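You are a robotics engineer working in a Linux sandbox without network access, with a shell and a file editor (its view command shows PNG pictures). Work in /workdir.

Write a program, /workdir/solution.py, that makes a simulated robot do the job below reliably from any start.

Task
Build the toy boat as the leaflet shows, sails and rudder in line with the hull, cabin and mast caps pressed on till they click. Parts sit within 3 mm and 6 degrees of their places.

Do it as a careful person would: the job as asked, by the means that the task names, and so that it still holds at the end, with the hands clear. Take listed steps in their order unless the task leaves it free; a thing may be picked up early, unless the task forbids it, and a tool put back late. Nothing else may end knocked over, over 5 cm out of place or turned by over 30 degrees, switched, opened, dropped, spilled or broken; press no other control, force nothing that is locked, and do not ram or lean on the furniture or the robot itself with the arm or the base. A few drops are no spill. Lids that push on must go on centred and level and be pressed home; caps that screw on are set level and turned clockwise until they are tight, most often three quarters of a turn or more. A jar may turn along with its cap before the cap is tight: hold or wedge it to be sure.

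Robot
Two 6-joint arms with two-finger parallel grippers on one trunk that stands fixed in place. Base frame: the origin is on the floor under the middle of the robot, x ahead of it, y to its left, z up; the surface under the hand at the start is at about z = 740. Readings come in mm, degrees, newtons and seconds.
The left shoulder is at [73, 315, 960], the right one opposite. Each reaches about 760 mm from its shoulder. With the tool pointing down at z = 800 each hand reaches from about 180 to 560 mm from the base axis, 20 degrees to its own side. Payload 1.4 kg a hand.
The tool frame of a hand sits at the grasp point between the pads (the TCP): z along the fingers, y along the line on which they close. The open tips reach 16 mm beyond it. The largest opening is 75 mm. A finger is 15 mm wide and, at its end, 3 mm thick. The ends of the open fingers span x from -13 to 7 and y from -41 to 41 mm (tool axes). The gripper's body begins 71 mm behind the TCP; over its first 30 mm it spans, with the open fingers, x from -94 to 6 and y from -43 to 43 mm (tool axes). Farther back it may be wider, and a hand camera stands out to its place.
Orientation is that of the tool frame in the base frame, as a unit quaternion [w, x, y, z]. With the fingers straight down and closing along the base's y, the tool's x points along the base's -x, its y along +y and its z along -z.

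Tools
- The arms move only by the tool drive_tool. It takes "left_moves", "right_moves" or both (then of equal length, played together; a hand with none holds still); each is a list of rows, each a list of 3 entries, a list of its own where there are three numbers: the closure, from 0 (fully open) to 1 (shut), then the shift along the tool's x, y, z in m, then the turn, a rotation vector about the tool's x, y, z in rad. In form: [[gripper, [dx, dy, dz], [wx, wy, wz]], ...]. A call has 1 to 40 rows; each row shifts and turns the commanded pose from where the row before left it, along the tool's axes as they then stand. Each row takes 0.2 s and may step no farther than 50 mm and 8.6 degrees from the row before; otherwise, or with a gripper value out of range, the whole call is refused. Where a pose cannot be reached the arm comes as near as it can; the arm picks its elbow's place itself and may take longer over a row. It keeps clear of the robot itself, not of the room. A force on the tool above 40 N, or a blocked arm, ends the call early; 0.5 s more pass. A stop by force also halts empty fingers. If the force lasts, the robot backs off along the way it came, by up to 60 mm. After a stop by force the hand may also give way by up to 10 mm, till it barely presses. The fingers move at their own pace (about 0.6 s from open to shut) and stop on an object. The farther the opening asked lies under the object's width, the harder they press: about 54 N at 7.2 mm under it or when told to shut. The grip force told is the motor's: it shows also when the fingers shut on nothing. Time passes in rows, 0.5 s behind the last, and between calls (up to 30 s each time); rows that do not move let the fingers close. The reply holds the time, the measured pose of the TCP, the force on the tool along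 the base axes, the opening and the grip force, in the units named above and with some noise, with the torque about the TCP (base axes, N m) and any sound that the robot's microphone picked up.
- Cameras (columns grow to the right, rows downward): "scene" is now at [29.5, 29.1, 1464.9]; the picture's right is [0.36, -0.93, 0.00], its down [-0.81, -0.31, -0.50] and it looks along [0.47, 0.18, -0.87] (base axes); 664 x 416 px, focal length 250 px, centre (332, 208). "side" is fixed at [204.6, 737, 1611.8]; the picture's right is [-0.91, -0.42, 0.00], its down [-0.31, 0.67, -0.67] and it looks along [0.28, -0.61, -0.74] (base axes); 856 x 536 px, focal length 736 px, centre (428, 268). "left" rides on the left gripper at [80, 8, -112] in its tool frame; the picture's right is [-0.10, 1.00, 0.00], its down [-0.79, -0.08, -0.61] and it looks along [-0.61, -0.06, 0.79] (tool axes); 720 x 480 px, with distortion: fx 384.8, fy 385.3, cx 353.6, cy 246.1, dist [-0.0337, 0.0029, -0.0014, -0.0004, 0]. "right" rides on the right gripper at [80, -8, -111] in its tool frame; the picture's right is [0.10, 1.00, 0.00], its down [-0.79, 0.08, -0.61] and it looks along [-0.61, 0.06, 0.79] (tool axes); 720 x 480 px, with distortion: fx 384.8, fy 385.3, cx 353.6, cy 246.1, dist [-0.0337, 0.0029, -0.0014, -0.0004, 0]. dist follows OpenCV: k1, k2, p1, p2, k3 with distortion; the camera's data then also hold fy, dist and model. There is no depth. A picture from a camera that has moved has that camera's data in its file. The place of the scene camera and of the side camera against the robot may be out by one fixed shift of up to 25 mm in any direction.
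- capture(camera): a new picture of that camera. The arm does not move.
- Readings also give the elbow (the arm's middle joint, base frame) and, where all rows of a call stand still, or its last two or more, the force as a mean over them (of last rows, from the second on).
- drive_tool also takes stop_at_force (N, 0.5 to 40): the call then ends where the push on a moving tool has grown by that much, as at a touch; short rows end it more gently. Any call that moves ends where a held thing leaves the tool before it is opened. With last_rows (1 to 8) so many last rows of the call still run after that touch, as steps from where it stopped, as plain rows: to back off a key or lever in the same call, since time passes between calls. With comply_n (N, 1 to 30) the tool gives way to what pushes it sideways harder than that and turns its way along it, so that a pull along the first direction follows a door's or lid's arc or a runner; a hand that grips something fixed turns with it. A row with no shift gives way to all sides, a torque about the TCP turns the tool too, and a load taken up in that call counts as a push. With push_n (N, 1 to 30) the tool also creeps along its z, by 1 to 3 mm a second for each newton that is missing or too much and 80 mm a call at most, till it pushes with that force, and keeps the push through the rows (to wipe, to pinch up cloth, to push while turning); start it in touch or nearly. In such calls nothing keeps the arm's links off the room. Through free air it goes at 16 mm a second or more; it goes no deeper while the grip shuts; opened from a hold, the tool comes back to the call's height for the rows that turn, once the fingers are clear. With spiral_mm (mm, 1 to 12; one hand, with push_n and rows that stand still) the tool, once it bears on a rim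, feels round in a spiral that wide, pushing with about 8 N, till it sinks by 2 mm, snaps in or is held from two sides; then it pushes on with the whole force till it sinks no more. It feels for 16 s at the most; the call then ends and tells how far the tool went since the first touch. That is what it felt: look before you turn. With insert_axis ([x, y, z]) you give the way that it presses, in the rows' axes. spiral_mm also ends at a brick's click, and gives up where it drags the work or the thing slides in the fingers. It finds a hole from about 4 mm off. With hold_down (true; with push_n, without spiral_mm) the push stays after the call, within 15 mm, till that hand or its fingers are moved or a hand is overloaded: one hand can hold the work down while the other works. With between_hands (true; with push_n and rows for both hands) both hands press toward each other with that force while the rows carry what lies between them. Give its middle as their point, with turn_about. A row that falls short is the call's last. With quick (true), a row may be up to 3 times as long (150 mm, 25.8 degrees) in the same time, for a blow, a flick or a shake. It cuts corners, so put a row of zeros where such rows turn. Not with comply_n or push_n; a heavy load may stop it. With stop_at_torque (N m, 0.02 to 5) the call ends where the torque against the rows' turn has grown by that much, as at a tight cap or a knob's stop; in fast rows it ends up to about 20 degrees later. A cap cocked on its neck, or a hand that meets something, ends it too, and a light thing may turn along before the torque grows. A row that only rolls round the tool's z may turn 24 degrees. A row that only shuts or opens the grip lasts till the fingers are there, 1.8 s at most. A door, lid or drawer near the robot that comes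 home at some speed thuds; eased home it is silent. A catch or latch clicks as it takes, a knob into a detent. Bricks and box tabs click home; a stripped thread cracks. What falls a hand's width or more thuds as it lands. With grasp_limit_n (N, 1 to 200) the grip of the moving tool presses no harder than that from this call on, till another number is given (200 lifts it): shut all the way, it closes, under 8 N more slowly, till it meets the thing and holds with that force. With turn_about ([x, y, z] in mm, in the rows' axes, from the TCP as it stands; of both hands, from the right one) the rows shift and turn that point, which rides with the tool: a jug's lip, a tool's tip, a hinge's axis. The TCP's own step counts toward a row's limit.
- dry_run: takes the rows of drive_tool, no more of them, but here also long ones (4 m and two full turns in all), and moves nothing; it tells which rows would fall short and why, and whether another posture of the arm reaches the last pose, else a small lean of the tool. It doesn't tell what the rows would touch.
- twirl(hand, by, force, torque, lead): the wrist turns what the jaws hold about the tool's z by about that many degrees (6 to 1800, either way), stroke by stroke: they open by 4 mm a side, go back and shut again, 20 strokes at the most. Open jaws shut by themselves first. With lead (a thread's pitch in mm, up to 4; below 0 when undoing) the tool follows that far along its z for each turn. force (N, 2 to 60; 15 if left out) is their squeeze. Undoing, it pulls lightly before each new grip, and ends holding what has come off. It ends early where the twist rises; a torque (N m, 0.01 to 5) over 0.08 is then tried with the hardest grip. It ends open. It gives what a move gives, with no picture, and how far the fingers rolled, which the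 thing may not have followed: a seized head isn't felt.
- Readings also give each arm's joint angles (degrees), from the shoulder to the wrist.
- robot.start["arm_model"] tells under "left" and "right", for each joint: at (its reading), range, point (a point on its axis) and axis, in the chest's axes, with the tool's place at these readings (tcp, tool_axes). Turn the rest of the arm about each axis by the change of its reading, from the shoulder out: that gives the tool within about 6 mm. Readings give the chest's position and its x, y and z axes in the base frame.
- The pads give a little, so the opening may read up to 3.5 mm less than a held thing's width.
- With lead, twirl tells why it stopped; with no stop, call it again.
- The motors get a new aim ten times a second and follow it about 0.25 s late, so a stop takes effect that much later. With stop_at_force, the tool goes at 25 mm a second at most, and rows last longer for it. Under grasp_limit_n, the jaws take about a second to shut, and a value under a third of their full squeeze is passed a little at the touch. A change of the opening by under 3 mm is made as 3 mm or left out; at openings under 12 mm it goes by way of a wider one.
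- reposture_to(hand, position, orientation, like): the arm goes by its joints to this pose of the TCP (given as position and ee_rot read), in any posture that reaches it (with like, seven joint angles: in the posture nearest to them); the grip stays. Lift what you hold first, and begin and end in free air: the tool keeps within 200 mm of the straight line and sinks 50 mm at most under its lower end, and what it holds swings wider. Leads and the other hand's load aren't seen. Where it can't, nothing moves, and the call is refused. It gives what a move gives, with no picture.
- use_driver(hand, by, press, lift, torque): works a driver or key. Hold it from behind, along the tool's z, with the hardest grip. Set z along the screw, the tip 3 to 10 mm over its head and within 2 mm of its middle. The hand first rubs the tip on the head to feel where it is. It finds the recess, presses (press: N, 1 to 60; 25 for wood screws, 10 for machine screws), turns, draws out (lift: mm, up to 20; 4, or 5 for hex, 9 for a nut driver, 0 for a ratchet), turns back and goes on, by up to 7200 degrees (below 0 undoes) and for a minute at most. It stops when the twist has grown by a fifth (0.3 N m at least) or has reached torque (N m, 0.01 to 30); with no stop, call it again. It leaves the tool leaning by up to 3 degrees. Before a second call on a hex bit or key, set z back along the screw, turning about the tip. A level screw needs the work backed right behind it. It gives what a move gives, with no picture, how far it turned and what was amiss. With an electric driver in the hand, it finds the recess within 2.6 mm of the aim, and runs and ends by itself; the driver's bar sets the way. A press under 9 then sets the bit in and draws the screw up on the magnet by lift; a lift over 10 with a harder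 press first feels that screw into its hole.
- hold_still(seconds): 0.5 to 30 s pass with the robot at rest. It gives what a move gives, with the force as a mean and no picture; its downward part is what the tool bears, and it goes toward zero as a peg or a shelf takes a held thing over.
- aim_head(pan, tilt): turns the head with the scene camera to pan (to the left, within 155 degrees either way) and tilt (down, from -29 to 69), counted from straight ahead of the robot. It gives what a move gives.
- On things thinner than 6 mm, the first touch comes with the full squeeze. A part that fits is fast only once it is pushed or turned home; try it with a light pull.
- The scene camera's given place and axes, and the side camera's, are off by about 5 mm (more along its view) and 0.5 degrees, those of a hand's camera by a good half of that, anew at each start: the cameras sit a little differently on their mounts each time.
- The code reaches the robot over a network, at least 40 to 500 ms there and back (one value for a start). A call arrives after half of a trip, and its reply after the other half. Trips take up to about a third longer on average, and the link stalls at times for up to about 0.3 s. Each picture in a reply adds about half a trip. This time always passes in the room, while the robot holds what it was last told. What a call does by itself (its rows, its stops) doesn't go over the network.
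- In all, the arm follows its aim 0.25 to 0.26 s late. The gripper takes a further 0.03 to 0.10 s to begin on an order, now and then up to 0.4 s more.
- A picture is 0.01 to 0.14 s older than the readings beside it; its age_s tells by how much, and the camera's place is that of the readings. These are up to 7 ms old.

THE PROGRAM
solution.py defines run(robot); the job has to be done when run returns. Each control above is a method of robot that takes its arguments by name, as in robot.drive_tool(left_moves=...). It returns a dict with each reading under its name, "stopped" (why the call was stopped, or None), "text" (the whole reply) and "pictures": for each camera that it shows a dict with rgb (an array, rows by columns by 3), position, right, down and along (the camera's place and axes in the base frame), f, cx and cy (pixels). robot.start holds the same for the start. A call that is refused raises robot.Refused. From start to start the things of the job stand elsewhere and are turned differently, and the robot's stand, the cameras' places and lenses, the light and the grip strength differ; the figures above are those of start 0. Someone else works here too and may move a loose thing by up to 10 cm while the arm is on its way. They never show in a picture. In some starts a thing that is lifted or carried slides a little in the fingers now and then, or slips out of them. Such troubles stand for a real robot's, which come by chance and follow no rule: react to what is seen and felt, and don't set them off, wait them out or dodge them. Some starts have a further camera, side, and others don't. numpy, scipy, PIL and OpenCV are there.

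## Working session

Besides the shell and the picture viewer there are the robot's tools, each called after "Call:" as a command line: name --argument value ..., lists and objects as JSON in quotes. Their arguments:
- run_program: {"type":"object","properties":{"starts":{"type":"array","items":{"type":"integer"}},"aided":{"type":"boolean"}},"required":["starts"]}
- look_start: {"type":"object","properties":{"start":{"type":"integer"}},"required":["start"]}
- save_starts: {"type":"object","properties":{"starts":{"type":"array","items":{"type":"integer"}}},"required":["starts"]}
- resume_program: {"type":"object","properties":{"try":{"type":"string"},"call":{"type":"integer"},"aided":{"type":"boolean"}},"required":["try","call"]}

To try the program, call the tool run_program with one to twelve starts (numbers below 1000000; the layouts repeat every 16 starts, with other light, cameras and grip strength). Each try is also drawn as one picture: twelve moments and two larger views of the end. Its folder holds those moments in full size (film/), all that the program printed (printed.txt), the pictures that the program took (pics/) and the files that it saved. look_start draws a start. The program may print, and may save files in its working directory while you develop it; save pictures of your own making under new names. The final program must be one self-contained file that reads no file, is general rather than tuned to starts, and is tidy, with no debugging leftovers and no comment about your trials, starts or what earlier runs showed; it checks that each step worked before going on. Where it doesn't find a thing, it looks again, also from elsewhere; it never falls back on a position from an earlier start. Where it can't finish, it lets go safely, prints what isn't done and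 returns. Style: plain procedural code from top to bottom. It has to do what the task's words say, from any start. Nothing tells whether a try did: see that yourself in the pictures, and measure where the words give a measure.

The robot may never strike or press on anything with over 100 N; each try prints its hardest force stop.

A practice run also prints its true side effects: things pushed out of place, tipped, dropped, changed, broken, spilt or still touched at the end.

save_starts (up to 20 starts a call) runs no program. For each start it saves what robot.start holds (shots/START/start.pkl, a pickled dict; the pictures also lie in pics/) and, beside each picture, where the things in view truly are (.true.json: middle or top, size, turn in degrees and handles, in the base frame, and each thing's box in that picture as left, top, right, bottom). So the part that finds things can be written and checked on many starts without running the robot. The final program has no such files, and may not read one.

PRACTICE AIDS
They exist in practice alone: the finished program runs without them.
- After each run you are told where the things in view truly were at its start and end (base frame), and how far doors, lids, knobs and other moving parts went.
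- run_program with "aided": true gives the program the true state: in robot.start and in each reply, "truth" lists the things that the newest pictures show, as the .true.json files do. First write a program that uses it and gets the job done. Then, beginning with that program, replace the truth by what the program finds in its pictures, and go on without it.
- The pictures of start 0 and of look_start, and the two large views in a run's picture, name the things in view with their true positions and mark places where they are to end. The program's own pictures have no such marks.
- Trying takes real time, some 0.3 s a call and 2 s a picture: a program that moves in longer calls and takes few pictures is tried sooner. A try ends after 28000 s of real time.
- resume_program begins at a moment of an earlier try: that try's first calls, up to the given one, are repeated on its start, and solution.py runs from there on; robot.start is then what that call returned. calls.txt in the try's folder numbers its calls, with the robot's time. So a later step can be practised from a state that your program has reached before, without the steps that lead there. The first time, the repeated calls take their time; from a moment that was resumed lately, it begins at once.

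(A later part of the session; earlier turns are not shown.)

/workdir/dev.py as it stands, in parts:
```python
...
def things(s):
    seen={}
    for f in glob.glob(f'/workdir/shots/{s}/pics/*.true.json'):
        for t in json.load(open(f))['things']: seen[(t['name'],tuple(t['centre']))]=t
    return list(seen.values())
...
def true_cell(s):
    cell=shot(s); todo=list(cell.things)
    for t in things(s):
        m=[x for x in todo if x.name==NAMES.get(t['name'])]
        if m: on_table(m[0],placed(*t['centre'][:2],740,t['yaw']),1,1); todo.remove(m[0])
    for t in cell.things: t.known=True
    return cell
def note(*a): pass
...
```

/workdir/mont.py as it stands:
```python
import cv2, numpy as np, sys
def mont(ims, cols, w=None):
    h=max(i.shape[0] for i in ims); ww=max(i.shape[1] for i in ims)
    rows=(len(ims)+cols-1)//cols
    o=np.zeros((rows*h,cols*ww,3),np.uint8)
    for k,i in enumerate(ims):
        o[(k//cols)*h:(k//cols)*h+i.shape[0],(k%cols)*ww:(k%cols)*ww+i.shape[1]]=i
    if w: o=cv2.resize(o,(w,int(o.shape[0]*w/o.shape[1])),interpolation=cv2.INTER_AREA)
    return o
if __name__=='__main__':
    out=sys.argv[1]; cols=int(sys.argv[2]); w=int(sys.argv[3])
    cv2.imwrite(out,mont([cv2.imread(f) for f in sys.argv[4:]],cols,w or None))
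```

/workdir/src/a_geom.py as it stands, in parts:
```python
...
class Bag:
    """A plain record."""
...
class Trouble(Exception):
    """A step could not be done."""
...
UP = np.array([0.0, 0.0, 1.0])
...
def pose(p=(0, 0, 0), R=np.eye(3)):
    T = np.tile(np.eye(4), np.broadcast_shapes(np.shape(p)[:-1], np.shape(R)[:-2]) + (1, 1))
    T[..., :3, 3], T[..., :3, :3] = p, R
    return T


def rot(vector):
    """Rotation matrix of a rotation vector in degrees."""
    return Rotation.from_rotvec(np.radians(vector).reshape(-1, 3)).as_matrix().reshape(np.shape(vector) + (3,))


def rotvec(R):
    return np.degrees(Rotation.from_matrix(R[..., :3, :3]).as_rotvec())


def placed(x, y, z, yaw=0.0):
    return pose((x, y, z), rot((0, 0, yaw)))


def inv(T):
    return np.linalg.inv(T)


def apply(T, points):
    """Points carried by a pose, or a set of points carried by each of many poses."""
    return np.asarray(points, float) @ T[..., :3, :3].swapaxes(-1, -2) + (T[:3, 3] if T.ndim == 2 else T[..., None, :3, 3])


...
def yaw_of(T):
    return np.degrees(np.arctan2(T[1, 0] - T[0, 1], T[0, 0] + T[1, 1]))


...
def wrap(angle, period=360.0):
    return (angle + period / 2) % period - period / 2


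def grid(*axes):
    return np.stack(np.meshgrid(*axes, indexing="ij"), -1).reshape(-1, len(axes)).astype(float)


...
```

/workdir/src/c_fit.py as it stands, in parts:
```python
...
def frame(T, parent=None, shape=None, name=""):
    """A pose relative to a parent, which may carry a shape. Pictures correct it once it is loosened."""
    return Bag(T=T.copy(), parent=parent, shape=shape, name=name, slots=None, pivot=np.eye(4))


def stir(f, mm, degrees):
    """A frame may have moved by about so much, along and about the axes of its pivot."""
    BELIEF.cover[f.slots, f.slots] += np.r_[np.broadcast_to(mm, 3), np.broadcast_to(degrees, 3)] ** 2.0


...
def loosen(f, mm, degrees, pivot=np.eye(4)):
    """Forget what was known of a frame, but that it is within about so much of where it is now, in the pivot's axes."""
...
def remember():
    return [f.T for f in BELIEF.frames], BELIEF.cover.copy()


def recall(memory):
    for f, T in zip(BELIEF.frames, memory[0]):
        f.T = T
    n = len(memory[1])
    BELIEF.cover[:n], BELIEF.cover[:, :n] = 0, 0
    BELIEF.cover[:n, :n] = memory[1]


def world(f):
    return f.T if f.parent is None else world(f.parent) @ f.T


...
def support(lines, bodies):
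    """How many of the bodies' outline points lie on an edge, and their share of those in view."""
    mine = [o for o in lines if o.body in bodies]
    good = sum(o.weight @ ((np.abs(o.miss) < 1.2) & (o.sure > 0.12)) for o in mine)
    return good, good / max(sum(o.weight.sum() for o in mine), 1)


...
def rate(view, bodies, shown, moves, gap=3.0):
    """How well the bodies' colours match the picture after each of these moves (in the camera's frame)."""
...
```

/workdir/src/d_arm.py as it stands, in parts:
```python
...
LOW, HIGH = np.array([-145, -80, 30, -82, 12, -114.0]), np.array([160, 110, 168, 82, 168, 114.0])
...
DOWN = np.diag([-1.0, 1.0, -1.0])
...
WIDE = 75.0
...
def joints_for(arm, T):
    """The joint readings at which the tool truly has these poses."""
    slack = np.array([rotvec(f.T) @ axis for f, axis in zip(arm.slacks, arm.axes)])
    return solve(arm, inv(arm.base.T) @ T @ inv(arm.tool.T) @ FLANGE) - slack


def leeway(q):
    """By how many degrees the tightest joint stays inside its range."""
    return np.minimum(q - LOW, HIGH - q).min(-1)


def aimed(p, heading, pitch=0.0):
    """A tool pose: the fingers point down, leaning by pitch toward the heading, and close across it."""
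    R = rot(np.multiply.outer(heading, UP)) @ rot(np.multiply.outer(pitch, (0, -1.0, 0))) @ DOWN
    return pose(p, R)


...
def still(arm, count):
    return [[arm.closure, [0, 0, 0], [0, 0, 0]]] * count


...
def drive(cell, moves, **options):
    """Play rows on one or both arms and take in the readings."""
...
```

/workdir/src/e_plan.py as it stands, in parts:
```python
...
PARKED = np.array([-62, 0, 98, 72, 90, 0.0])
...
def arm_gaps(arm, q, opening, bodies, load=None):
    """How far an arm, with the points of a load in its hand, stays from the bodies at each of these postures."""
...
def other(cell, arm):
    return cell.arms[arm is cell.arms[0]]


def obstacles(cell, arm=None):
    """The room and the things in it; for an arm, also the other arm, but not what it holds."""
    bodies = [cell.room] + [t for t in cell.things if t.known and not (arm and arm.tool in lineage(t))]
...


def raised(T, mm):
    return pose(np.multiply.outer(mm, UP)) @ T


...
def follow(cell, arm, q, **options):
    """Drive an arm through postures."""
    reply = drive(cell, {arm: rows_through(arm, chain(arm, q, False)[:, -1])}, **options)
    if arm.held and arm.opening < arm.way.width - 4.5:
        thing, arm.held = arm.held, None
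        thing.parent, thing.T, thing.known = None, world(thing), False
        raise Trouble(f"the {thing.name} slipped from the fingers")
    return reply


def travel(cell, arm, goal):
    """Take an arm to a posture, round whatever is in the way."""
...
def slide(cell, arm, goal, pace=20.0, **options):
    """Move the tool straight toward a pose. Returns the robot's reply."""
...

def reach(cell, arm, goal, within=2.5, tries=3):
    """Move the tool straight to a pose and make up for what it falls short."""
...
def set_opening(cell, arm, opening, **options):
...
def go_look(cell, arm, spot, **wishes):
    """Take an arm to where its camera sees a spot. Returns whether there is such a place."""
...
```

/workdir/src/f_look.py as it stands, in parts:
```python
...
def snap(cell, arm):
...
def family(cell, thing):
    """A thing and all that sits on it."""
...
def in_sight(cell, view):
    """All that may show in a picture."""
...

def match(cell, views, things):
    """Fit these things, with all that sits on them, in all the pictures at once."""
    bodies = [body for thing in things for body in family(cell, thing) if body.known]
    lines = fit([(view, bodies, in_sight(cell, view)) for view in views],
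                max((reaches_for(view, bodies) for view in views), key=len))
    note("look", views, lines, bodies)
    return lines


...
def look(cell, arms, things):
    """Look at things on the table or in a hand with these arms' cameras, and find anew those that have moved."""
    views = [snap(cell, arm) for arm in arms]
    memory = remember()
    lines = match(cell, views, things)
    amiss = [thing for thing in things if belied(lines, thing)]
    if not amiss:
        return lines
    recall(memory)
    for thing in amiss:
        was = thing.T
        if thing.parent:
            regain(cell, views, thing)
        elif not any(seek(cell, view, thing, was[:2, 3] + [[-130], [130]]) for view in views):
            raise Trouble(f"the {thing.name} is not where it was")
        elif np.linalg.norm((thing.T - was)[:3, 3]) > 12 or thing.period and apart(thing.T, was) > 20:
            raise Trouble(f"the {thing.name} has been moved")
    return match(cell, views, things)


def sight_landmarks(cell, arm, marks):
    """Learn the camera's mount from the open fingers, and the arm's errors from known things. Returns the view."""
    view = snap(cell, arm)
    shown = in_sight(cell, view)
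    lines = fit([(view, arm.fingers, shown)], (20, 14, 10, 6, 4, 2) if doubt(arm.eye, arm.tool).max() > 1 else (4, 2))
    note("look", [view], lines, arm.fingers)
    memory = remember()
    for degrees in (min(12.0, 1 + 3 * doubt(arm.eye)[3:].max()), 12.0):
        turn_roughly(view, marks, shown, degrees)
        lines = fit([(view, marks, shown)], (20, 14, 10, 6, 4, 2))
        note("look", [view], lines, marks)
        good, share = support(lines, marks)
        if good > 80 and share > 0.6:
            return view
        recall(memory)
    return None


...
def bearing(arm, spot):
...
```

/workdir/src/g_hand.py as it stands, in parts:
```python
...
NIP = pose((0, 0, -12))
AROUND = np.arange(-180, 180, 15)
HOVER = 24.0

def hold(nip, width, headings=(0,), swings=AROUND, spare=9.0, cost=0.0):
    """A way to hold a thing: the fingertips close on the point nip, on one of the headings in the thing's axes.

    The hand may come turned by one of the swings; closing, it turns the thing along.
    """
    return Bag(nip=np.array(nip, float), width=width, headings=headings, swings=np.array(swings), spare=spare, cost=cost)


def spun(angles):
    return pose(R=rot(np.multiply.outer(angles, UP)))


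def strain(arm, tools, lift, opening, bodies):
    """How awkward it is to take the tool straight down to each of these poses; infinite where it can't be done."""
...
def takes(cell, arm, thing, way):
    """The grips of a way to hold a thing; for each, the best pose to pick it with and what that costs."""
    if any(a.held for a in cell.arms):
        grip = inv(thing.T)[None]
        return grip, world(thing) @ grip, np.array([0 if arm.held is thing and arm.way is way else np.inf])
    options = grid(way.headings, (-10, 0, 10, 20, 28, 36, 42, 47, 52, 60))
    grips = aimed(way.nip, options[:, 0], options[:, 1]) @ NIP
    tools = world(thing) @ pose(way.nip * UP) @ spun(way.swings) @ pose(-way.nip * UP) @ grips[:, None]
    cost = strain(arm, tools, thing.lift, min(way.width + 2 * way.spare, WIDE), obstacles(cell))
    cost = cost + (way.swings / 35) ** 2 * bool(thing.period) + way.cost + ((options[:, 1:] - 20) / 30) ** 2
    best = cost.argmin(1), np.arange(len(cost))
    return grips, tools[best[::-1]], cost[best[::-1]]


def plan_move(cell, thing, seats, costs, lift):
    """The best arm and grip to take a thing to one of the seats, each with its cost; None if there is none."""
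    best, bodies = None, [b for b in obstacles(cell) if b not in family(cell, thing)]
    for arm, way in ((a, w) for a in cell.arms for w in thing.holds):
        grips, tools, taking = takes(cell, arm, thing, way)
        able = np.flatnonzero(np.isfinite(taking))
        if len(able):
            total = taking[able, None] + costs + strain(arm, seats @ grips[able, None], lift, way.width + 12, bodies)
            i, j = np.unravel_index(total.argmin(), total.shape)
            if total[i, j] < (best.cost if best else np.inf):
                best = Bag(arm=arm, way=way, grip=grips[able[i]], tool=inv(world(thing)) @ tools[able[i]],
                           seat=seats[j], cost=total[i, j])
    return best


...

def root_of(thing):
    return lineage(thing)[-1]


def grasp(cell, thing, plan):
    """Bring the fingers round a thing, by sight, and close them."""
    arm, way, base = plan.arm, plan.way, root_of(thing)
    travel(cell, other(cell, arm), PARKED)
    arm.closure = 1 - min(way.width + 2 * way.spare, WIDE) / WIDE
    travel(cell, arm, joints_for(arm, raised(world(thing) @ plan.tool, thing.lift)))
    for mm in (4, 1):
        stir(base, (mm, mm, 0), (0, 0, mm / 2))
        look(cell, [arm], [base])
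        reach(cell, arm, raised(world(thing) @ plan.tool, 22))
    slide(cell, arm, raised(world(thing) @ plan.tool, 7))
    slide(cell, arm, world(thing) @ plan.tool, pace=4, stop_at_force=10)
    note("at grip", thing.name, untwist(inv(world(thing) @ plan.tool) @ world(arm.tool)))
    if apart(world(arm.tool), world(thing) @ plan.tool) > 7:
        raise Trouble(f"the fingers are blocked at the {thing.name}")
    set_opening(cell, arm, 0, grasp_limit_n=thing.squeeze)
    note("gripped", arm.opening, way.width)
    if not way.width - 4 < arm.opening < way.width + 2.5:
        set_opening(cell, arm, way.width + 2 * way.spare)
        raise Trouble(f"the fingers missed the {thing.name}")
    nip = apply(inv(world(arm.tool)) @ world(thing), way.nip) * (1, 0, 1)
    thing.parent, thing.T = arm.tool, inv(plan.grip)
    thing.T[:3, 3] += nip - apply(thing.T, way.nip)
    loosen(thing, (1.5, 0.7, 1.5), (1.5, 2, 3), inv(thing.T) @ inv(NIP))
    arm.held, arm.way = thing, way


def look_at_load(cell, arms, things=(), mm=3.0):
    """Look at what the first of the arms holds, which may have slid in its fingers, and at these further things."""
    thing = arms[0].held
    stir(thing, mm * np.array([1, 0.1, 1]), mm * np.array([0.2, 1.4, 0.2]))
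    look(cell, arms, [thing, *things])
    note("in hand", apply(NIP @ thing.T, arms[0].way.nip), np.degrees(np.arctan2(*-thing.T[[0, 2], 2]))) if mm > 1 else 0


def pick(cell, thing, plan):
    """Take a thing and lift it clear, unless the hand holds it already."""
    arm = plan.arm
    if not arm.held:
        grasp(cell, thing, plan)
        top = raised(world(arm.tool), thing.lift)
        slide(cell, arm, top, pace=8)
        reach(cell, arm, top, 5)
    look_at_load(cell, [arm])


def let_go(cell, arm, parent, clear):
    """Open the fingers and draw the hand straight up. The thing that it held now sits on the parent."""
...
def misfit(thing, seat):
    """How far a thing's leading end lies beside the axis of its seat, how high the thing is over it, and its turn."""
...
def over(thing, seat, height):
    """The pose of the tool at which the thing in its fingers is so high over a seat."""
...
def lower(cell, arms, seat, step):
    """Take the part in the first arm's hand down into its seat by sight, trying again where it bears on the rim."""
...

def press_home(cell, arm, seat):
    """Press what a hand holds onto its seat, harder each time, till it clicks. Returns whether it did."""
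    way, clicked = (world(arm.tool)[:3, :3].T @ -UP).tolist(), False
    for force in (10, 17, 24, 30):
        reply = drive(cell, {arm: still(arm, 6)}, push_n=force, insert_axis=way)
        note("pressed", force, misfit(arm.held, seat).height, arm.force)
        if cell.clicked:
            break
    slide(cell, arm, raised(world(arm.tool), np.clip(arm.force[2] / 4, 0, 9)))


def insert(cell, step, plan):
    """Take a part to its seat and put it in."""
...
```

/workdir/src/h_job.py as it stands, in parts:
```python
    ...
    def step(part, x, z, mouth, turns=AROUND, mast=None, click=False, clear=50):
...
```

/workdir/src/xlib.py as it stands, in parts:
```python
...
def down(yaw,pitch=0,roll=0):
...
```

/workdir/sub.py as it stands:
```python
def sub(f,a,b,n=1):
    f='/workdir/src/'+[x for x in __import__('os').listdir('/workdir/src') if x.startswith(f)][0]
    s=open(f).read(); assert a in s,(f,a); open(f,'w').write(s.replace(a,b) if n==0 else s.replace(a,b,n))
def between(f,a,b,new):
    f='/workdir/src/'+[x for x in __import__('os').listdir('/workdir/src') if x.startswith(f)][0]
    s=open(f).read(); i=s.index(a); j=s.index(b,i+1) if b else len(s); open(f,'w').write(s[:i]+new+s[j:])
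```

```bash
cd /workdir && (python t_plan.py 0 1 2 3 4 5 6 7 > /tmp/a.txt & python t_plan.py 8 9 10 11 12 13 14 15 > /tmp/b.txt; wait; cat /tmp/a.txt /tmp/b.txt); python - <<'P'
from dev import *
for s in range(16):
    print(s,[(t['name'].split()[-1],t['centre'][:2],t['yaw']) for t in things(s) if t['name'] in('rigging block','boat hull','boat cabin')])
P
```

```text
0 27s [310.  60.] -105 c6.2  | hull L20/0.7 | way2 z53 | ball R10/1.5 | cabi R10/1.1 | rudd L0/3.5t0 | ring L36/4.5 | mast L28/0.6 | mast L28/0.6 | sail L28/1.2t0 | sail L28/1.2t0 | cap L28/0.9 | cap L42/1.5
1 21s [310.  60.] -90 c4.4  | hull L20/0.6 | way2 z50 | ball R42/3.8 | cabi L52/3.1 | rudd L0/2.7t0 | ring R10/2.4 | mast L28/0.6 | mast L28/0.6 | sail L36/1.4t0 | sail L28/1.2t0 | cap R28/0.9 | cap R36/1.1
2 32s [350.  80.] -60 c6.6  | hull R42/1.6 | way4 z84 | ball L10/1.5 | cabi R20/1.2 | rudd L0/4.2t-24 | ring R0/2.3 | mast L28/0.6 | mast L28/0.6 | sail L42/10.9t-75 | sail L28/10.4t-75 | cap R28/0.8 | cap R28/0.9
3 33s [310.  40.] -105 c5.8  | hull L20/0.6 | way2 z50 | ball R10/1.6 | cabi L36/1.8 | rudd L0/3.5t0 | ring L10/1.9 | mast L28/0.6 | mast L28/0.6 | sail L36/5.4t-45 | sail L28/3.3t-30 | cap R20/0.8 | cap R28/1.0
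4 24s [330.  80.] -75 c32.5  | hull L28/1.0 | way2 z57 | ball R10/1.5 | cabi R20/1.1 | rudd NONE | ring R20/2.6 | mast L28/0.6 | mast L28/0.6 | sail L36/1.3t-0 | sail L28/1.1t-0 | cap R20/0.8 | cap R28/0.9
5 26s [310.   0.] -75 c5.9  | hull R20/0.7 | way3 z88 | ball R10/1.5 | cabi R10/1.0 | rudd L0/3.9t-24 | ring R28/3.5 | mast L28/0.6 | mast L28/0.6 | sail L28/1.7t-0 | sail L28/1.3t-0 | cap R28/0.8 | cap L47/1.9
6 35s [310.  40.] -75 c8.6  | away ballast R20/2.8 | hull R10/2.5 | way2 z50 | ball R10/1.5 | cabi R20/1.1 | rudd L0/3.6t-24 | ring R10/2.1 | mast L28/0.6 | mast L20/0.6 | sail L28/1.9t-0 | sail L20/1.5t-0 | cap R28/0.8 | cap R28/0.9
7 32s [310.  40.] -90 c4.1  | hull R20/0.6 | way2 z53 | ball L20/1.8 | cabi R36/1.8 | rudd L0/2.9t-12 | ring R28/3.4 | mast L28/0.6 | mast L20/0.6 | sail L20/3.2t0 | sail L20/1.8t0 | cap R28/0.8 | cap R36/1.3
8 47s [310.  20.] -105 c33.5  | hull R60/3.2 | way3 z200 | ball L20/1.8 | cabi R10/1.0 | rudd NONE | ring L0/1.9 | mast L28/0.6 | mast L28/0.6 | sail L28/1.2t0 | sail L28/1.1t0 | cap R20/0.8 | cap L20/0.9
9 35s [310.   0.] -75 c9.0  | away mast cap R20/2.4 | hull R28/0.8 | way3 z88 | ball L10/1.5 | cabi R20/1.0 | rudd L0/3.9t-24 | ring R0/2.4 | mast L28/0.7 | mast L20/0.6 | sail L28/1.6t-0 | sail L28/1.3t-0 | cap L47/1.9 | cap R20/0.8
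10 34s [310.  60.] -90 c5.5  | hull L20/0.6 | way3 z83 | ball L20/2.0 | cabi L52/2.9 | rudd L0/3.4t0 | ring L28/4.0 | mast L28/0.6 | mast L28/0.6 | sail L36/1.4t0 | sail L28/1.1t0 | cap L28/0.9 | cap L20/0.9
11 24s [310.  40.] -90 c6.2  | hull L20/0.7 | way2 z50 | ball L10/1.5 | cabi R28/1.8 | rudd L36/6.4t0 | ring L20/2.6 | mast L28/0.6 | mast L28/0.6 | sail L42/1.8t0 | sail L28/1.3t0 | cap L28/0.8 | cap L28/0.9
12 45s [310.   0.] -75 c8.5  | hull L36/1.5 | way4 z85 | ball R10/1.5 | cabi R28/1.4 | rudd L28/3.9t-0 | ring L0/1.8 | mast L28/0.6 | mast L28/0.6 | sail L36/14.7t-90 | sail L20/1.9t-0 | cap R20/0.8 | cap L28/0.8
13 33s [310.  40.] -105 c4.2  | hull L20/0.8 | way2 z57 | ball L28/2.3 | cabi R20/1.1 | rudd L0/2.4t0 | ring R20/2.9 | mast L20/0.6 | mast L20/0.6 | sail L28/1.3t0 | sail L28/1.2t0 | cap R20/0.8 | cap R36/1.1
14 16s [330.   0.] -120 c4.6  | hull L28/0.8 | way2 z52 | ball R10/1.5 | cabi R20/1.4 | rudd L0/2.3t0 | ring R42/5.3 | mast L20/0.6 | mast L20/0.6 | sail L36/1.6t0 | sail L36/1.6t0 | cap R28/0.8 | cap R28/0.8
15 8s [310.  60.] -90 c4.8  | hull R36/1.2 | way2 z50 | ball R28/2.3 | cabi R20/1.2 | rudd L0/2.8t0 | ring R10/2.2 | mast L28/0.6 | mast L28/0.6 | sail L36/1.5t0 | sail L28/1.2t0 | cap R28/0.9 | cap R28/0.9
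0 [('hull', [385.0, 117.0], 167.0), ('cabin', [354.0, -118.0], 179.0), ('block', [485.0, 413.0], -61.0)]
1 [('hull', [453.0, 102.0], -12.0), ('cabin', [640.0, -33.0], -69.0), ('block', [493.0, 336.0], -91.0)]
2 [('hull', [530.0, 24.0], 146.0), ('cabin', [506.0, -249.0], 126.0), ('block', [540.0, 297.0], -122.0)]
3 [('hull', [440.0, 220.0], 38.0), ('cabin', [589.0, 9.0], 115.0), ('block', [439.0, 500.0], -124.0)]
4 [('hull', [579.0, -14.0], 7.0), ('cabin', [552.0, -189.0], 0.0), ('block', [536.0, 182.0], -74.0)]
5 [('hull', [500.0, -79.0], -104.0), ('cabin', [398.0, -352.0], -164.0), ('block', [445.0, 256.0], -120.0)]
6 [('hull', [539.0, -35.0], 70.0), ('cabin', [554.0, -362.0], -59.0), ('block', [417.0, 302.0], -124.0)]
7 [('hull', [387.0, -274.0], -144.0), ('cabin', [682.0, -317.0], -3.0), ('block', [451.0, 311.0], -123.0)]
8 [('hull', [609.0, 38.0], 100.0), ('cabin', [401.0, -224.0], 29.0), ('block', [507.0, 360.0], -50.0)]
9 [('hull', [532.0, -50.0], -91.0), ('cabin', [501.0, -297.0], -170.0), ('block', [399.0, 276.0], -123.0)]
10 [('hull', [410.0, 215.0], 28.0), ('cabin', [647.0, -60.0], -38.0), ('block', [464.0, 501.0], -61.0)]
11 [('hull', [333.0, 219.0], -98.0), ('cabin', [587.0, -86.0], 81.0), ('block', [472.0, 563.0], -57.0)]
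12 [('hull', [554.0, 78.0], 92.0), ('cabin', [614.0, -275.0], 131.0), ('block', [451.0, 406.0], -108.0)]
13 [('hull', [475.0, 119.0], 168.0), ('cabin', [499.0, -115.0], 64.0), ('block', [435.0, 420.0], -79.0)]
14 [('hull', [531.0, 83.0], -177.0), ('cabin', [569.0, -193.0], 97.0), ('block', [418.0, 311.0], -109.0)]
15 [('hull', [545.0, 20.0], 159.0), ('cabin', [262.0, -200.0], 99.0), ('block', [503.0, 307.0], -96.0)]
```

View /workdir/shots/4/pics/000_side.png

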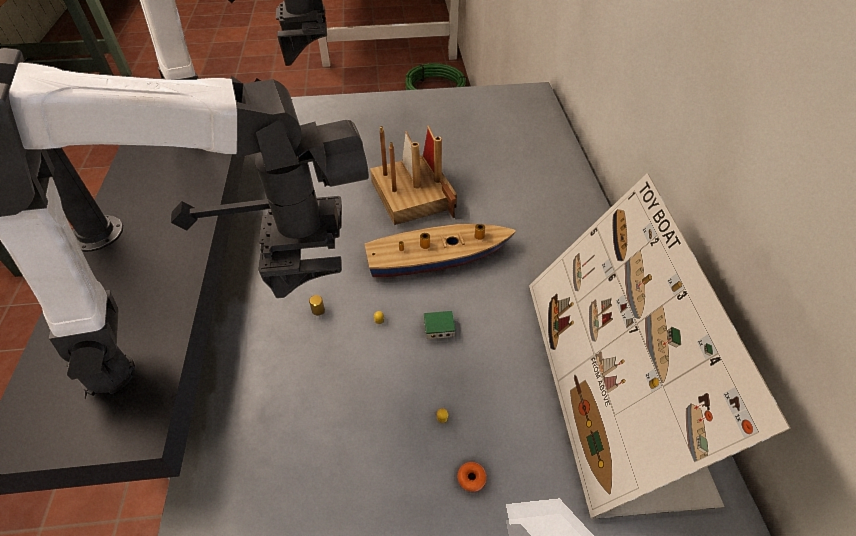

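```bash
cd /workdir && cat > /tmp/t1.py <<'P'
import sys; sys.path.insert(0,'/workdir')
from dev import *
for s in map(int,sys.argv[1:]):
    cell=true_cell(s); r=cell.rudder; arm=cell.arms[0]
    bodies=[b for b in obstacles(cell) if b is not cell.hull]
    others=[b for b in bodies if b is not r]
    print('layout',s,world(r)[:3,3],yaw_of(world(r)),'bearing',bearing(arm,world(r)[:3,3]),np.linalg.norm(world(r)[:2,3]-arm.stand[:2,3]))
    res=[]
    for nx in (-5,-16,-28,-33):
      for hd in (0,180):
        o=grid(range(-38,39,4),range(-8,50,3))
        nip=np.array([nx,0,9.5])
        tools=world(r)@spun(o[:,0])@aimed(nip,np.full(len(o),hd),o[:,1])@NIP
        q=joints_for(arm,raised(tools[:,None],np.array([0,20,50.])))
        room=leeway(q).min(1)
        for i in np.flatnonzero(room>0):
            gc=arm_gaps(arm,q[i],12,others)[:,:-1].min()
            if gc<1: continue
            best=max((min(arm_gaps(arm,q[i],op,bodies)[:,:-1].min(),arm_gaps(arm,q[i],(op+12)/2,others)[:,:-1].min()),op) for op in (30,45,60,75))
            res.append((min(gc,best[0],room[i]),nx,hd,*o[i],room[i],gc,*best))
    res.sort(reverse=True)
    for x in res[:14]: print(np.array(x))
    print('closed only'); res.sort(key=lambda x:-min(x[5],x[6]))
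    for x in res[:8]: print(np.array(x))
P
python /tmp/t1.py 4 11 > /tmp/a.txt & python /tmp/t1.py 8 > /tmp/b.txt; wait; cat /tmp/a.txt /tmp/b.txt
```

```text
layout 4 [604.29 134.69 778.  ] 106.0 bearing -16.89459511904639 568.8362493933073
closed only
layout 11 [551.13 537.72 778.  ] 123.00000000000001 bearing 25.828160247796625 545.6413390629152
[  4.6  -33.   180.   -34.    -5.     5.43   5.51   4.6   75.  ]
[  4.6  -28.   180.   -34.    -5.     4.72   5.13   4.6   75.  ]
[  4.38 -33.   180.   -30.    -8.     4.4    5.84   4.38  75.  ]
[  4.38 -28.   180.   -34.    -8.     6.73   5.22   4.38  75.  ]
[  4.38 -16.   180.   -34.    -8.     5.44   4.38   4.38  75.  ]
[  4.38 -33.   180.   -34.    -8.     7.28   5.84   4.38  75.  ]
[  4.21  -5.   180.   -34.    -8.     4.21   4.38   4.38  75.  ]
[  3.69 -28.   180.   -30.    -8.     3.69   5.22   4.38  75.  ]
[  3.19 -33.     0.   -38.    22.     9.75   5.54   3.19  75.  ]
[  3.19 -33.     0.   -34.    22.     3.47   5.53   3.19  75.  ]
[  3.19 -28.     0.   -38.    22.     7.85   4.86   3.19  75.  ]
[  3.04 -33.     0.   -26.    37.     4.12   8.79   3.04  60.  ]
[  3.01 -16.     0.   -34.    25.     3.19   3.01   3.01  75.  ]
[  3.01 -16.     0.   -38.    25.     9.31   3.01   3.01  75.  ]
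closed only
[  2.25 -33.     0.   -26.    49.    10.72   9.68   2.25  75.  ]
[  2.27 -33.     0.   -26.    46.     9.58   9.83   2.27  75.  ]
[  2.48 -33.     0.   -30.    37.    14.98   8.79   2.48  75.  ]
[  2.39 -33.     0.   -30.    40.    17.31   8.71   2.39  75.  ]
[  2.32 -33.     0.   -30.    43.    19.36   8.52   2.32  75.  ]
[  2.58 -33.     0.   -30.    34.    12.3    8.45   2.58  75.  ]
[  2.27 -33.     0.   -30.    46.    21.17   8.33   2.27  75.  ]
[  2.25 -33.     0.   -30.    49.    22.76   8.15   2.25  75.  ]
layout 8 [588.63 344.55 778.  ] 130.0 bearing 4.8176584008356285 530.4994234614986
closed only
```

```bash
cd /workdir && cat > /tmp/t1.py <<'P'
import sys; sys.path.insert(0,'/workdir')
from dev import *
for s in map(int,sys.argv[1:]):
    cell=true_cell(s); r=cell.rudder
    bodies=[b for b in obstacles(cell) if b is not cell.hull]
    others=[b for b in bodies if b is not r]
    res=[]
    for ai,arm in enumerate(cell.arms):
     for nx in (-5,-18,-30):
      for hd in (0,180):
        o=grid(range(-36,37,12),range(-8,56,6),range(-20,21,4))
        nip=np.array([nx,0,9.5])
        tools=world(r)@spun(o[:,0])@pose(nip,rot(o[:,2:]*(1,0,0)))@aimed(np.zeros(3),np.full(len(o),hd),o[:,1])@NIP
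        q=joints_for(arm,raised(tools[:,None],np.array([0,20,45.])))
        room=leeway(q).min(1)
        for i in np.flatnonzero(room>0):
            gc=arm_gaps(arm,q[i],12,others)[:,:-1].min()
            if gc<1.5: continue
            best=max((arm_gaps(arm,q[i],op,bodies)[:,:-1].min(),op) for op in (30,45,60,75))
            if best[0]>1.5: res.append((abs(o[i,2]),ai,nx,hd,*o[i],room[i],gc,*best))
    res.sort(key=lambda x:(x[0],-min(x[7],x[8],x[9])))
    print('layout',s,'roll arm nx hd swing pitch roll room closed open opening')
    for k in (0,4,8,12,16,20):
        for x in [x for x in res if x[0]==k][:5]: print(np.array(x))
P
python /tmp/t1.py 4 > /tmp/a.txt & python /tmp/t1.py 8 11 > /tmp/b.txt; wait; cat /tmp/a.txt /tmp/b.txt; python - <<'P'
import pickle
d=pickle.load(open('/workdir/shots/4/start.pkl','rb'))
for j in d['arm_model']['left']['joints'] if 'joints' in d['arm_model']['left'] else d['arm_model']['left'].items(): print(j)
P
```

```text
layout 4 roll arm nx hd swing pitch roll room closed open opening
[ 16.     1.   -30.     0.   -24.    52.   -16.    13.41   8.04   1.58  45.  ]
[ 16.     0.   -30.   180.   -12.    10.   -16.     1.44   4.06   4.06  45.  ]
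[ 20.     0.   -30.   180.   -12.    10.   -20.    17.43   2.03   2.03  60.  ]
[ 20.     0.   -30.   180.   -12.     4.   -20.     5.76   1.87   1.87  60.  ]
[ 20.     1.   -30.     0.   -24.    52.   -20.    21.02   7.63   1.53  45.  ]
layout 8 roll arm nx hd swing pitch roll room closed open opening
[  4.     0.    -5.   180.   -36.     4.    -4.     2.68   4.01   2.59  45.  ]
[  4.     0.    -5.   180.   -36.    10.    -4.     2.99   3.48   2.33  45.  ]
[  4.     0.   -18.   180.   -24.    16.    -4.     5.11   2.64   1.85  45.  ]
[  4.     0.   -18.   180.   -36.    10.    -4.     2.89   3.48   1.78  60.  ]
[  4.     0.   -30.   180.   -36.    10.    -4.     2.4    3.48   1.78  60.  ]
[  8.     0.   -30.   180.   -12.    10.    -8.     5.57   4.58   4.58  45.  ]
[  8.     0.    -5.   180.   -12.     4.    -8.     4.78   3.44   2.18  30.  ]
[  8.     0.   -18.   180.     0.    10.    -8.     3.6    2.62   1.65  30.  ]
[ 12.     0.   -30.   180.   -12.     4.   -12.     8.7    7.88   4.53  45.  ]
[ 12.     0.   -30.   180.   -12.    10.   -12.    19.64   3.56   3.56  45.  ]
[ 16.     0.   -30.   180.     0.     4.   -16.     6.     5.77   5.77  75.  ]
[ 16.     0.   -30.   180.   -12.     4.   -16.    21.31   7.92   4.63  45.  ]
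[ 16.     0.   -30.   180.   -12.    -2.   -16.     9.83   7.87   4.57  45.  ]
[ 16.     0.   -30.   180.   -12.    10.   -16.    29.64   4.06   4.06  45.  ]
[ 16.     0.   -18.   180.    24.    10.   -16.     4.32   1.86   5.36  75.  ]
[ 20.     0.   -30.   180.   -12.    -2.   -20.    21.63   7.91   4.69  45.  ]
[ 20.     0.   -30.   180.   -12.    -8.   -20.     8.87   7.85   4.63  45.  ]
[ 20.     0.   -30.   180.     0.     4.   -20.    17.83   4.2    4.2   75.  ]
[ 20.     0.   -30.   180.   -12.    10.   -20.    37.85   2.03   2.03  60.  ]
[ 20.     0.   -18.   180.    12.     4.   -20.     8.11   1.9    5.39  75.  ]
layout 11 roll arm nx hd swing pitch roll room closed open opening
[  0.     0.   -30.   180.   -36.    -8.     0.     4.81   5.22   4.38  75.  ]
[  0.     0.   -18.   180.   -36.    -8.     0.     3.53   4.38   4.38  75.  ]
[  0.     0.   -30.     0.   -36.    22.     0.     7.15   4.9    3.19  75.  ]
[  0.     0.   -30.   180.   -36.    -2.     0.     3.05   5.05   4.84  75.  ]
[  0.     0.    -5.     0.   -36.    28.     0.     9.77   2.85   2.85  75.  ]
[  4.     0.   -30.     0.   -36.    34.     4.    11.41   5.5    5.22  75.  ]
[  4.     0.   -30.     0.   -36.    40.     4.    19.23   5.68   5.03  75.  ]
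[  4.     0.   -30.     0.   -36.    46.     4.    25.39   5.5    4.91  75.  ]
[  4.     0.   -30.     0.   -36.    52.     4.    27.14   4.88   4.88  75.  ]
[  4.     0.   -18.     0.   -36.    34.     4.     8.56   3.02   5.22  75.  ]
[  8.     0.   -30.     0.   -36.    46.     8.    14.58   5.24   7.15  75.  ]
[  8.     0.   -30.     0.   -36.    40.     8.     5.16   5.86   7.34  75.  ]
[  8.     0.   -30.   180.   -12.     4.    -8.     8.73   7.85   5.12  45.  ]
[  8.     0.   -30.   180.   -12.    -2.    -8.     7.94   8.03   4.63  45.  ]
[  8.     0.   -30.     0.   -36.    52.     8.    21.63   4.62   6.53  75.  ]
[ 12.     0.   -30.   180.     0.     4.   -12.    13.41   8.53   8.53  75.  ]
[ 12.     0.   -30.   180.     0.    -2.   -12.     6.8    8.23   8.23  75.  ]
[ 12.     0.   -30.     0.     0.    22.   -12.     6.48   6.31   6.31  75.  ]
[ 12.     0.   -30.     0.   -12.    46.   -12.     8.33   8.11   4.68  45.  ]
[ 12.     0.   -30.   180.   -12.     4.   -12.    22.99   7.88   4.53  45.  ]
[ 16.     0.   -30.   180.     0.    -8.   -16.    14.81   9.83   9.83  60.  ]
[ 16.     0.   -30.     0.     0.    22.   -16.     8.92   6.7    6.7   60.  ]
[ 16.     0.   -30.   180.     0.     4.   -16.    25.85   5.77   5.77  75.  ]
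[ 16.     0.   -30.     0.     0.    28.   -16.     5.72   9.75   8.57  45.  ]
[ 16.     0.   -30.   180.     0.    -2.   -16.    21.12   4.73   4.73  75.  ]
[ 20.     0.   -30.   180.     0.    -8.   -20.    26.18   8.28   8.28  75.  ]
[ 20.     0.   -30.   180.    12.    -2.   -20.    16.88   7.91   7.91  75.  ]
[ 20.     0.   -30.     0.     0.    22.   -20.     8.77   6.58   6.58  45.  ]
[ 20.     0.   -30.     0.     0.    28.   -20.     5.49   9.74   7.49  45.  ]
[ 20.     0.   -30.   180.   -12.    -2.   -20.    27.82   7.91   4.69  45.  ]
('at', [-24.33, 5.15, 0.0, 101.07, 73.74, 90.47, -24.04])
('range', [[-148.0, 173.0], [-88.0, 118.0], [0.0, 0.0], [2.0, 175.0], [-88.0, 88.0], [2.0, 178.0], [-118.0, 118.0]])
('point', [[60.0, 300.0, -40.9], [78.2, 308.2, 0.0], [78.2, 308.2, 0.0], [99.8, 318.0, 262.9], [329.5, 421.8, 252.1], [365.5, 438.1, 178.1], [329.4, 422.1, 142.8]])
('axis', [[0.0, 0.0, -1.0], [-0.412, 0.9112, 0.0], [0.0, 0.0, 0.0], [-0.412, 0.9112, 0.0], [-0.412, 0.9112, 0.0], [0.9112, 0.412, 0.0007], [0.0028, -0.0077, 1.0]])
('slides', [False, False, False, False, False, False, False])
('tcp', [285.0, 422.9, 11.9])
('tool_axes', [[-1.0, -0.0051, 0.0027], [-0.0051, 1.0, 0.0078], [-0.0028, 0.0077, -1.0]])
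```

```bash
cd /workdir && cp -r src old/src_ctx5 && cat > /tmp/e.py <<'P'
import sys; sys.path.insert(0,'/workdir')
from sub import *
# ---- holds with roll
between('g_','def hold(','def spun(','''def hold(nip, width, headings=(0,), swings=AROUND, rolls=(0,), spare=9.0, squeeze=200, cost=0.0):
    """A way to hold a thing: the fingertips close on the point nip, on one of the headings in the thing's axes.

    The hand may come turned by one of the swings and rolls; the thing then turns to fit the fingers.
    """
    return Bag(nip=np.array(nip, float), width=width, headings=headings, skews=grid(swings, rolls), spare=spare,
               squeeze=squeeze, cost=cost)


''')
between('g_','    tools = world(thing) @ pose(way.nip * UP)','    best = cost.argmin','''    skews = spun(way.skews[:, 0]) @ pose(way.nip, rot(way.skews[:, 1:] * (1, 0, 0))) @ pose(-way.nip)
    tools = world(thing) @ skews @ grips[:, None]
    cost = strain(arm, tools, thing.lift, min(way.width + 2 * way.spare, WIDE), obstacles(cell))
    cost += (way.skews[:, 0] / 35) ** 2 * bool(thing.period) + (tools[..., 2, 1] / 0.15) ** 2
    cost += way.cost + ((options[:, 1:] - 20) / 30) ** 2
''')
between('g_','def plan_move(','def root_of(','''def plan_move(cell, thing, seats, costs, lift, in_turn=False):
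    """The best arm and grip to take a thing to one of the seats, each with its cost; None if there is none.

    With in_turn, each seat is reached by way of those before it.
    """
    best, bodies = None, [b for b in obstacles(cell) if b not in family(cell, thing)]
    for arm, way in ((a, w) for a in cell.arms for w in thing.holds):
        grips, tools, taking = takes(cell, arm, thing, way)
        able = np.flatnonzero(np.isfinite(taking))
        if len(able):
            leaving = strain(arm, seats @ grips[able, None], lift, way.width + 12, bodies)
            total = taking[able, None] + costs + (np.maximum.accumulate(leaving, 1) if in_turn else leaving)
            i, j = np.unravel_index(total.argmin(), total.shape)
            if total[i, j] < (best.cost if best else np.inf):
                best = Bag(arm=arm, way=way, grip=grips[able[i]], tool=inv(world(thing)) @ tools[able[i]],
                           seat=seats[j], cost=total[i, j])
    return best


def plan_step(cell, step):
    """The best way to take a step's part to its seat, turned as little as may be."""
    turns, period = np.array(step.turns, float), step.part.period
    costs = (wrap(turns, period) / 25) ** 2 if period else 0 * turns
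    return plan_move(cell, step.part, world(step.seat) @ spun(turns), costs, step.mouth + HOVER)


''')
sub('g_','grasp_limit_n=thing.squeeze','grasp_limit_n=way.squeeze')
sub('g_','''    loosen(thing, (1.5, 0.7, 1.5), (1.5, 2, 3), inv(thing.T) @ inv(NIP))
''','''    loosen(thing, (1.5, 0.7, 1.5), (1.5 + 20 * abs(world(arm.tool)[2, 1]), 2, 3), inv(thing.T) @ inv(NIP))
''')
sub('g_','''    note("in hand", apply(NIP @ thing.T, arms[0].way.nip), np.degrees(np.arctan2(*-thing.T[[0, 2], 2]))) if mm > 1 else 0
''','''    note("in hand", thing, arms[0], mm)
''')
sub('g_','''        reach(cell, arm, top, 5)
    look_at_load''','''        reach(cell, arm, top, 5)
        if plan.way.squeeze < 200:
            set_opening(cell, arm, 0, grasp_limit_n=200)
    look_at_load''')
between('g_','def press_home(',None,'''def press_home(cell, arm, step):
    """Press the part in a hand onto its seat; one that clicks, harder each time till it does."""
    way = (world(arm.tool)[:3, :3].T @ -UP).tolist()
    for force in (10, 17, 24, 30) if step.click else (8,):
        drive(cell, {arm: still(arm, 6)}, push_n=force, insert_axis=way)
        note("pressed", force, misfit(arm.held, step.seat).height, arm.force)
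        if cell.clicked:
            break
    slide(cell, arm, raised(world(arm.tool), np.clip(arm.force[2] / 4, 0, 9)))


def leave(cell, arm, step):
    """Let go of a part in its seat."""
    step.fast |= cell.clicked
    let_go(cell, arm, root_of(step.seat), step.clear)


def insert(cell, step, plan):
    """Take a part to its seat and put it in. Returns the arms whose cameras see it there."""
    arm, helper, thing, base = plan.arm, other(cell, plan.arm), step.part, root_of(step.seat)
    note("plan", thing.name, plan.arm.name, plan.cost, rotvec(plan.grip @ pose(R=DOWN)), yaw_of(plan.seat), plan.way.width)
    seat = frame(inv(world(base)) @ plan.seat, base)
    pick(cell, thing, plan)
    seat.T = inv(world(base)) @ (plan_step(cell, step) or Bag(seat=world(seat))).seat
    travel(cell, other(cell, arm), PARKED)
    travel(cell, arm, np.clip(joints_for(arm, over(thing, seat, step.mouth + HOVER)), LOW, HIGH))
    mouth = apply(world(seat), (0, 0, step.mouth - thing.lead + 8))
    arms = [arm] + [helper] * go_look(cell, helper, mouth, across=yaw_of(world(arm.tool) @ pose(R=DOWN)))
    stir(base, (3, 3, 0), (0, 0, 1.5))
    look_at_load(cell, arms, [base])
    cell.clicked = step.fast = False
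    lower(cell, arms, seat, step)
    if step.click and not cell.clicked:
        press_home(cell, arm, step)
    leave(cell, arm, step)
    return arms


def adjust(cell, step, off):
    """Take hold of a part in its seat once more, turn it in line with the hull and press it down."""
    thing, base = step.part, root_of(step.seat)
    turns = np.linspace(off.turn, 0, 2 + int(abs(off.turn) / 15)) if thing.period == 360 else np.array([off.turn])
    seats = world(thing) @ spun(turns - off.turn)
    plan = plan_move(cell, thing, seats, np.abs(turns) / 2, step.clear, in_turn=True)
    if plan is None:
        raise Trouble(f"the {thing.name} is out of reach")
    arm, goal = plan.arm, frame(inv(world(base)) @ plan.seat, base)
    note("adjust", thing.name, arm.name, plan.cost, off.turn, yaw_of(inv(world(step.seat)) @ plan.seat))
    grasp(cell, thing, plan)
    cell.clicked = False
    for _ in range(4 * (thing.period == 360)):
        stir(base, (1, 1, 0), (0, 0, 0.5))
        look_at_load(cell, [arm], [base], 1.0)
        turn, axis = misfit(thing, goal).turn, pose(world(thing)[:3, 3])
        note("turn", turn)
        if abs(turn) < 1.2:
            break
        arc = axis @ spun(np.linspace(0, -turn, 3 + int(abs(turn) / 3))) @ inv(axis)
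        follow(cell, arm, joints_for(arm, arc @ world(arm.tool)))
    if off.height > 1.5 or step.click:
        press_home(cell, arm, step)
    leave(cell, arm, step)
    return [arm]
''')
# ---- checking a place
sub('f_','def sight_landmarks(','''def seen_on(cell, arms, thing, base, T, sweep_round):
    """Whether these arms' cameras show a thing at this pose on another one, or turned any way. If so, it is noted there."""
    thing.known = False
    stir(base, (0.5, 0.5, 0), (0, 0, 0.3))
    views = look(cell, arms, [base])
    memory, parent = remember(), thing.parent
    thing.parent, thing.T, thing.known = base, T, True
    if sweep_round and thing.period == 360:
        scores = []
        for yaw in range(0, 360, 6):
            thing.T = T @ placed(0, 0, 0, yaw)
            scores.append(sum(rate(view, [thing], in_sight(cell, view), pose()[None])[0] for view in views))
        thing.T = T @ placed(0, 0, 0, 6 * np.argmax(scores))
    loosen(thing, (1.2, 1.2, 1.5), (1.2, 1.2, 4 * bool(thing.period)))
    good, share = support(match(cell, views, [thing]), [thing])
    note("seen on", thing.name, base.name, good, share)
    if good >= 12 and share > 0.6:
        return True
    recall(memory)
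    thing.parent = parent
    return False


def find_on(cell, thing, base, T, arms=()):
    """Whether a thing sits at a pose on another one: as these arms' cameras see it now, or else from other sides."""
    if arms and seen_on(cell, arms, thing, base, T, False):
        return True
    spot = apply(world(base) @ T, thing.shape[0].centre)
    for swing in (0, 50, -50):
        for arm in sorted(cell.arms, key=lambda a: np.linalg.norm(spot - a.stand[:3, 3])):
            travel(cell, other(cell, arm), PARKED)
            if go_look(cell, arm, spot, heading=bearing(arm, spot) + swing):
                stir(base, (3, 3, 0), (0, 0, 1.5))
                if seen_on(cell, [arm], thing, base, T, True):
                    return True
                break
    return False


def lose(thing):
    """Note that a thing is no longer where it was thought to be."""
    thing.parent, thing.T, thing.known = None, world(thing), False


def sight_landmarks(''')
sub('f_','''find anew those that have moved."""
    views = [snap(cell, arm) for arm in arms]''','''find anew those that have moved.

    Returns the views.
    """
    views = [snap(cell, arm) for arm in arms]''')
sub('f_','''    if not amiss:
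        return lines''','''    if not amiss:
        return views''')
sub('f_','''    return match(cell, views, things)


def seen_on''','''    match(cell, views, things)
    return views


def seen_on''')
sub('e_','''        thing.parent, thing.T, thing.known = None, world(thing), False
''','''        lose(thing)
''')
P
python /tmp/e.py; grep -n "thing.known = False" src/f_look.py
```

```text
183:    thing.known = False
```

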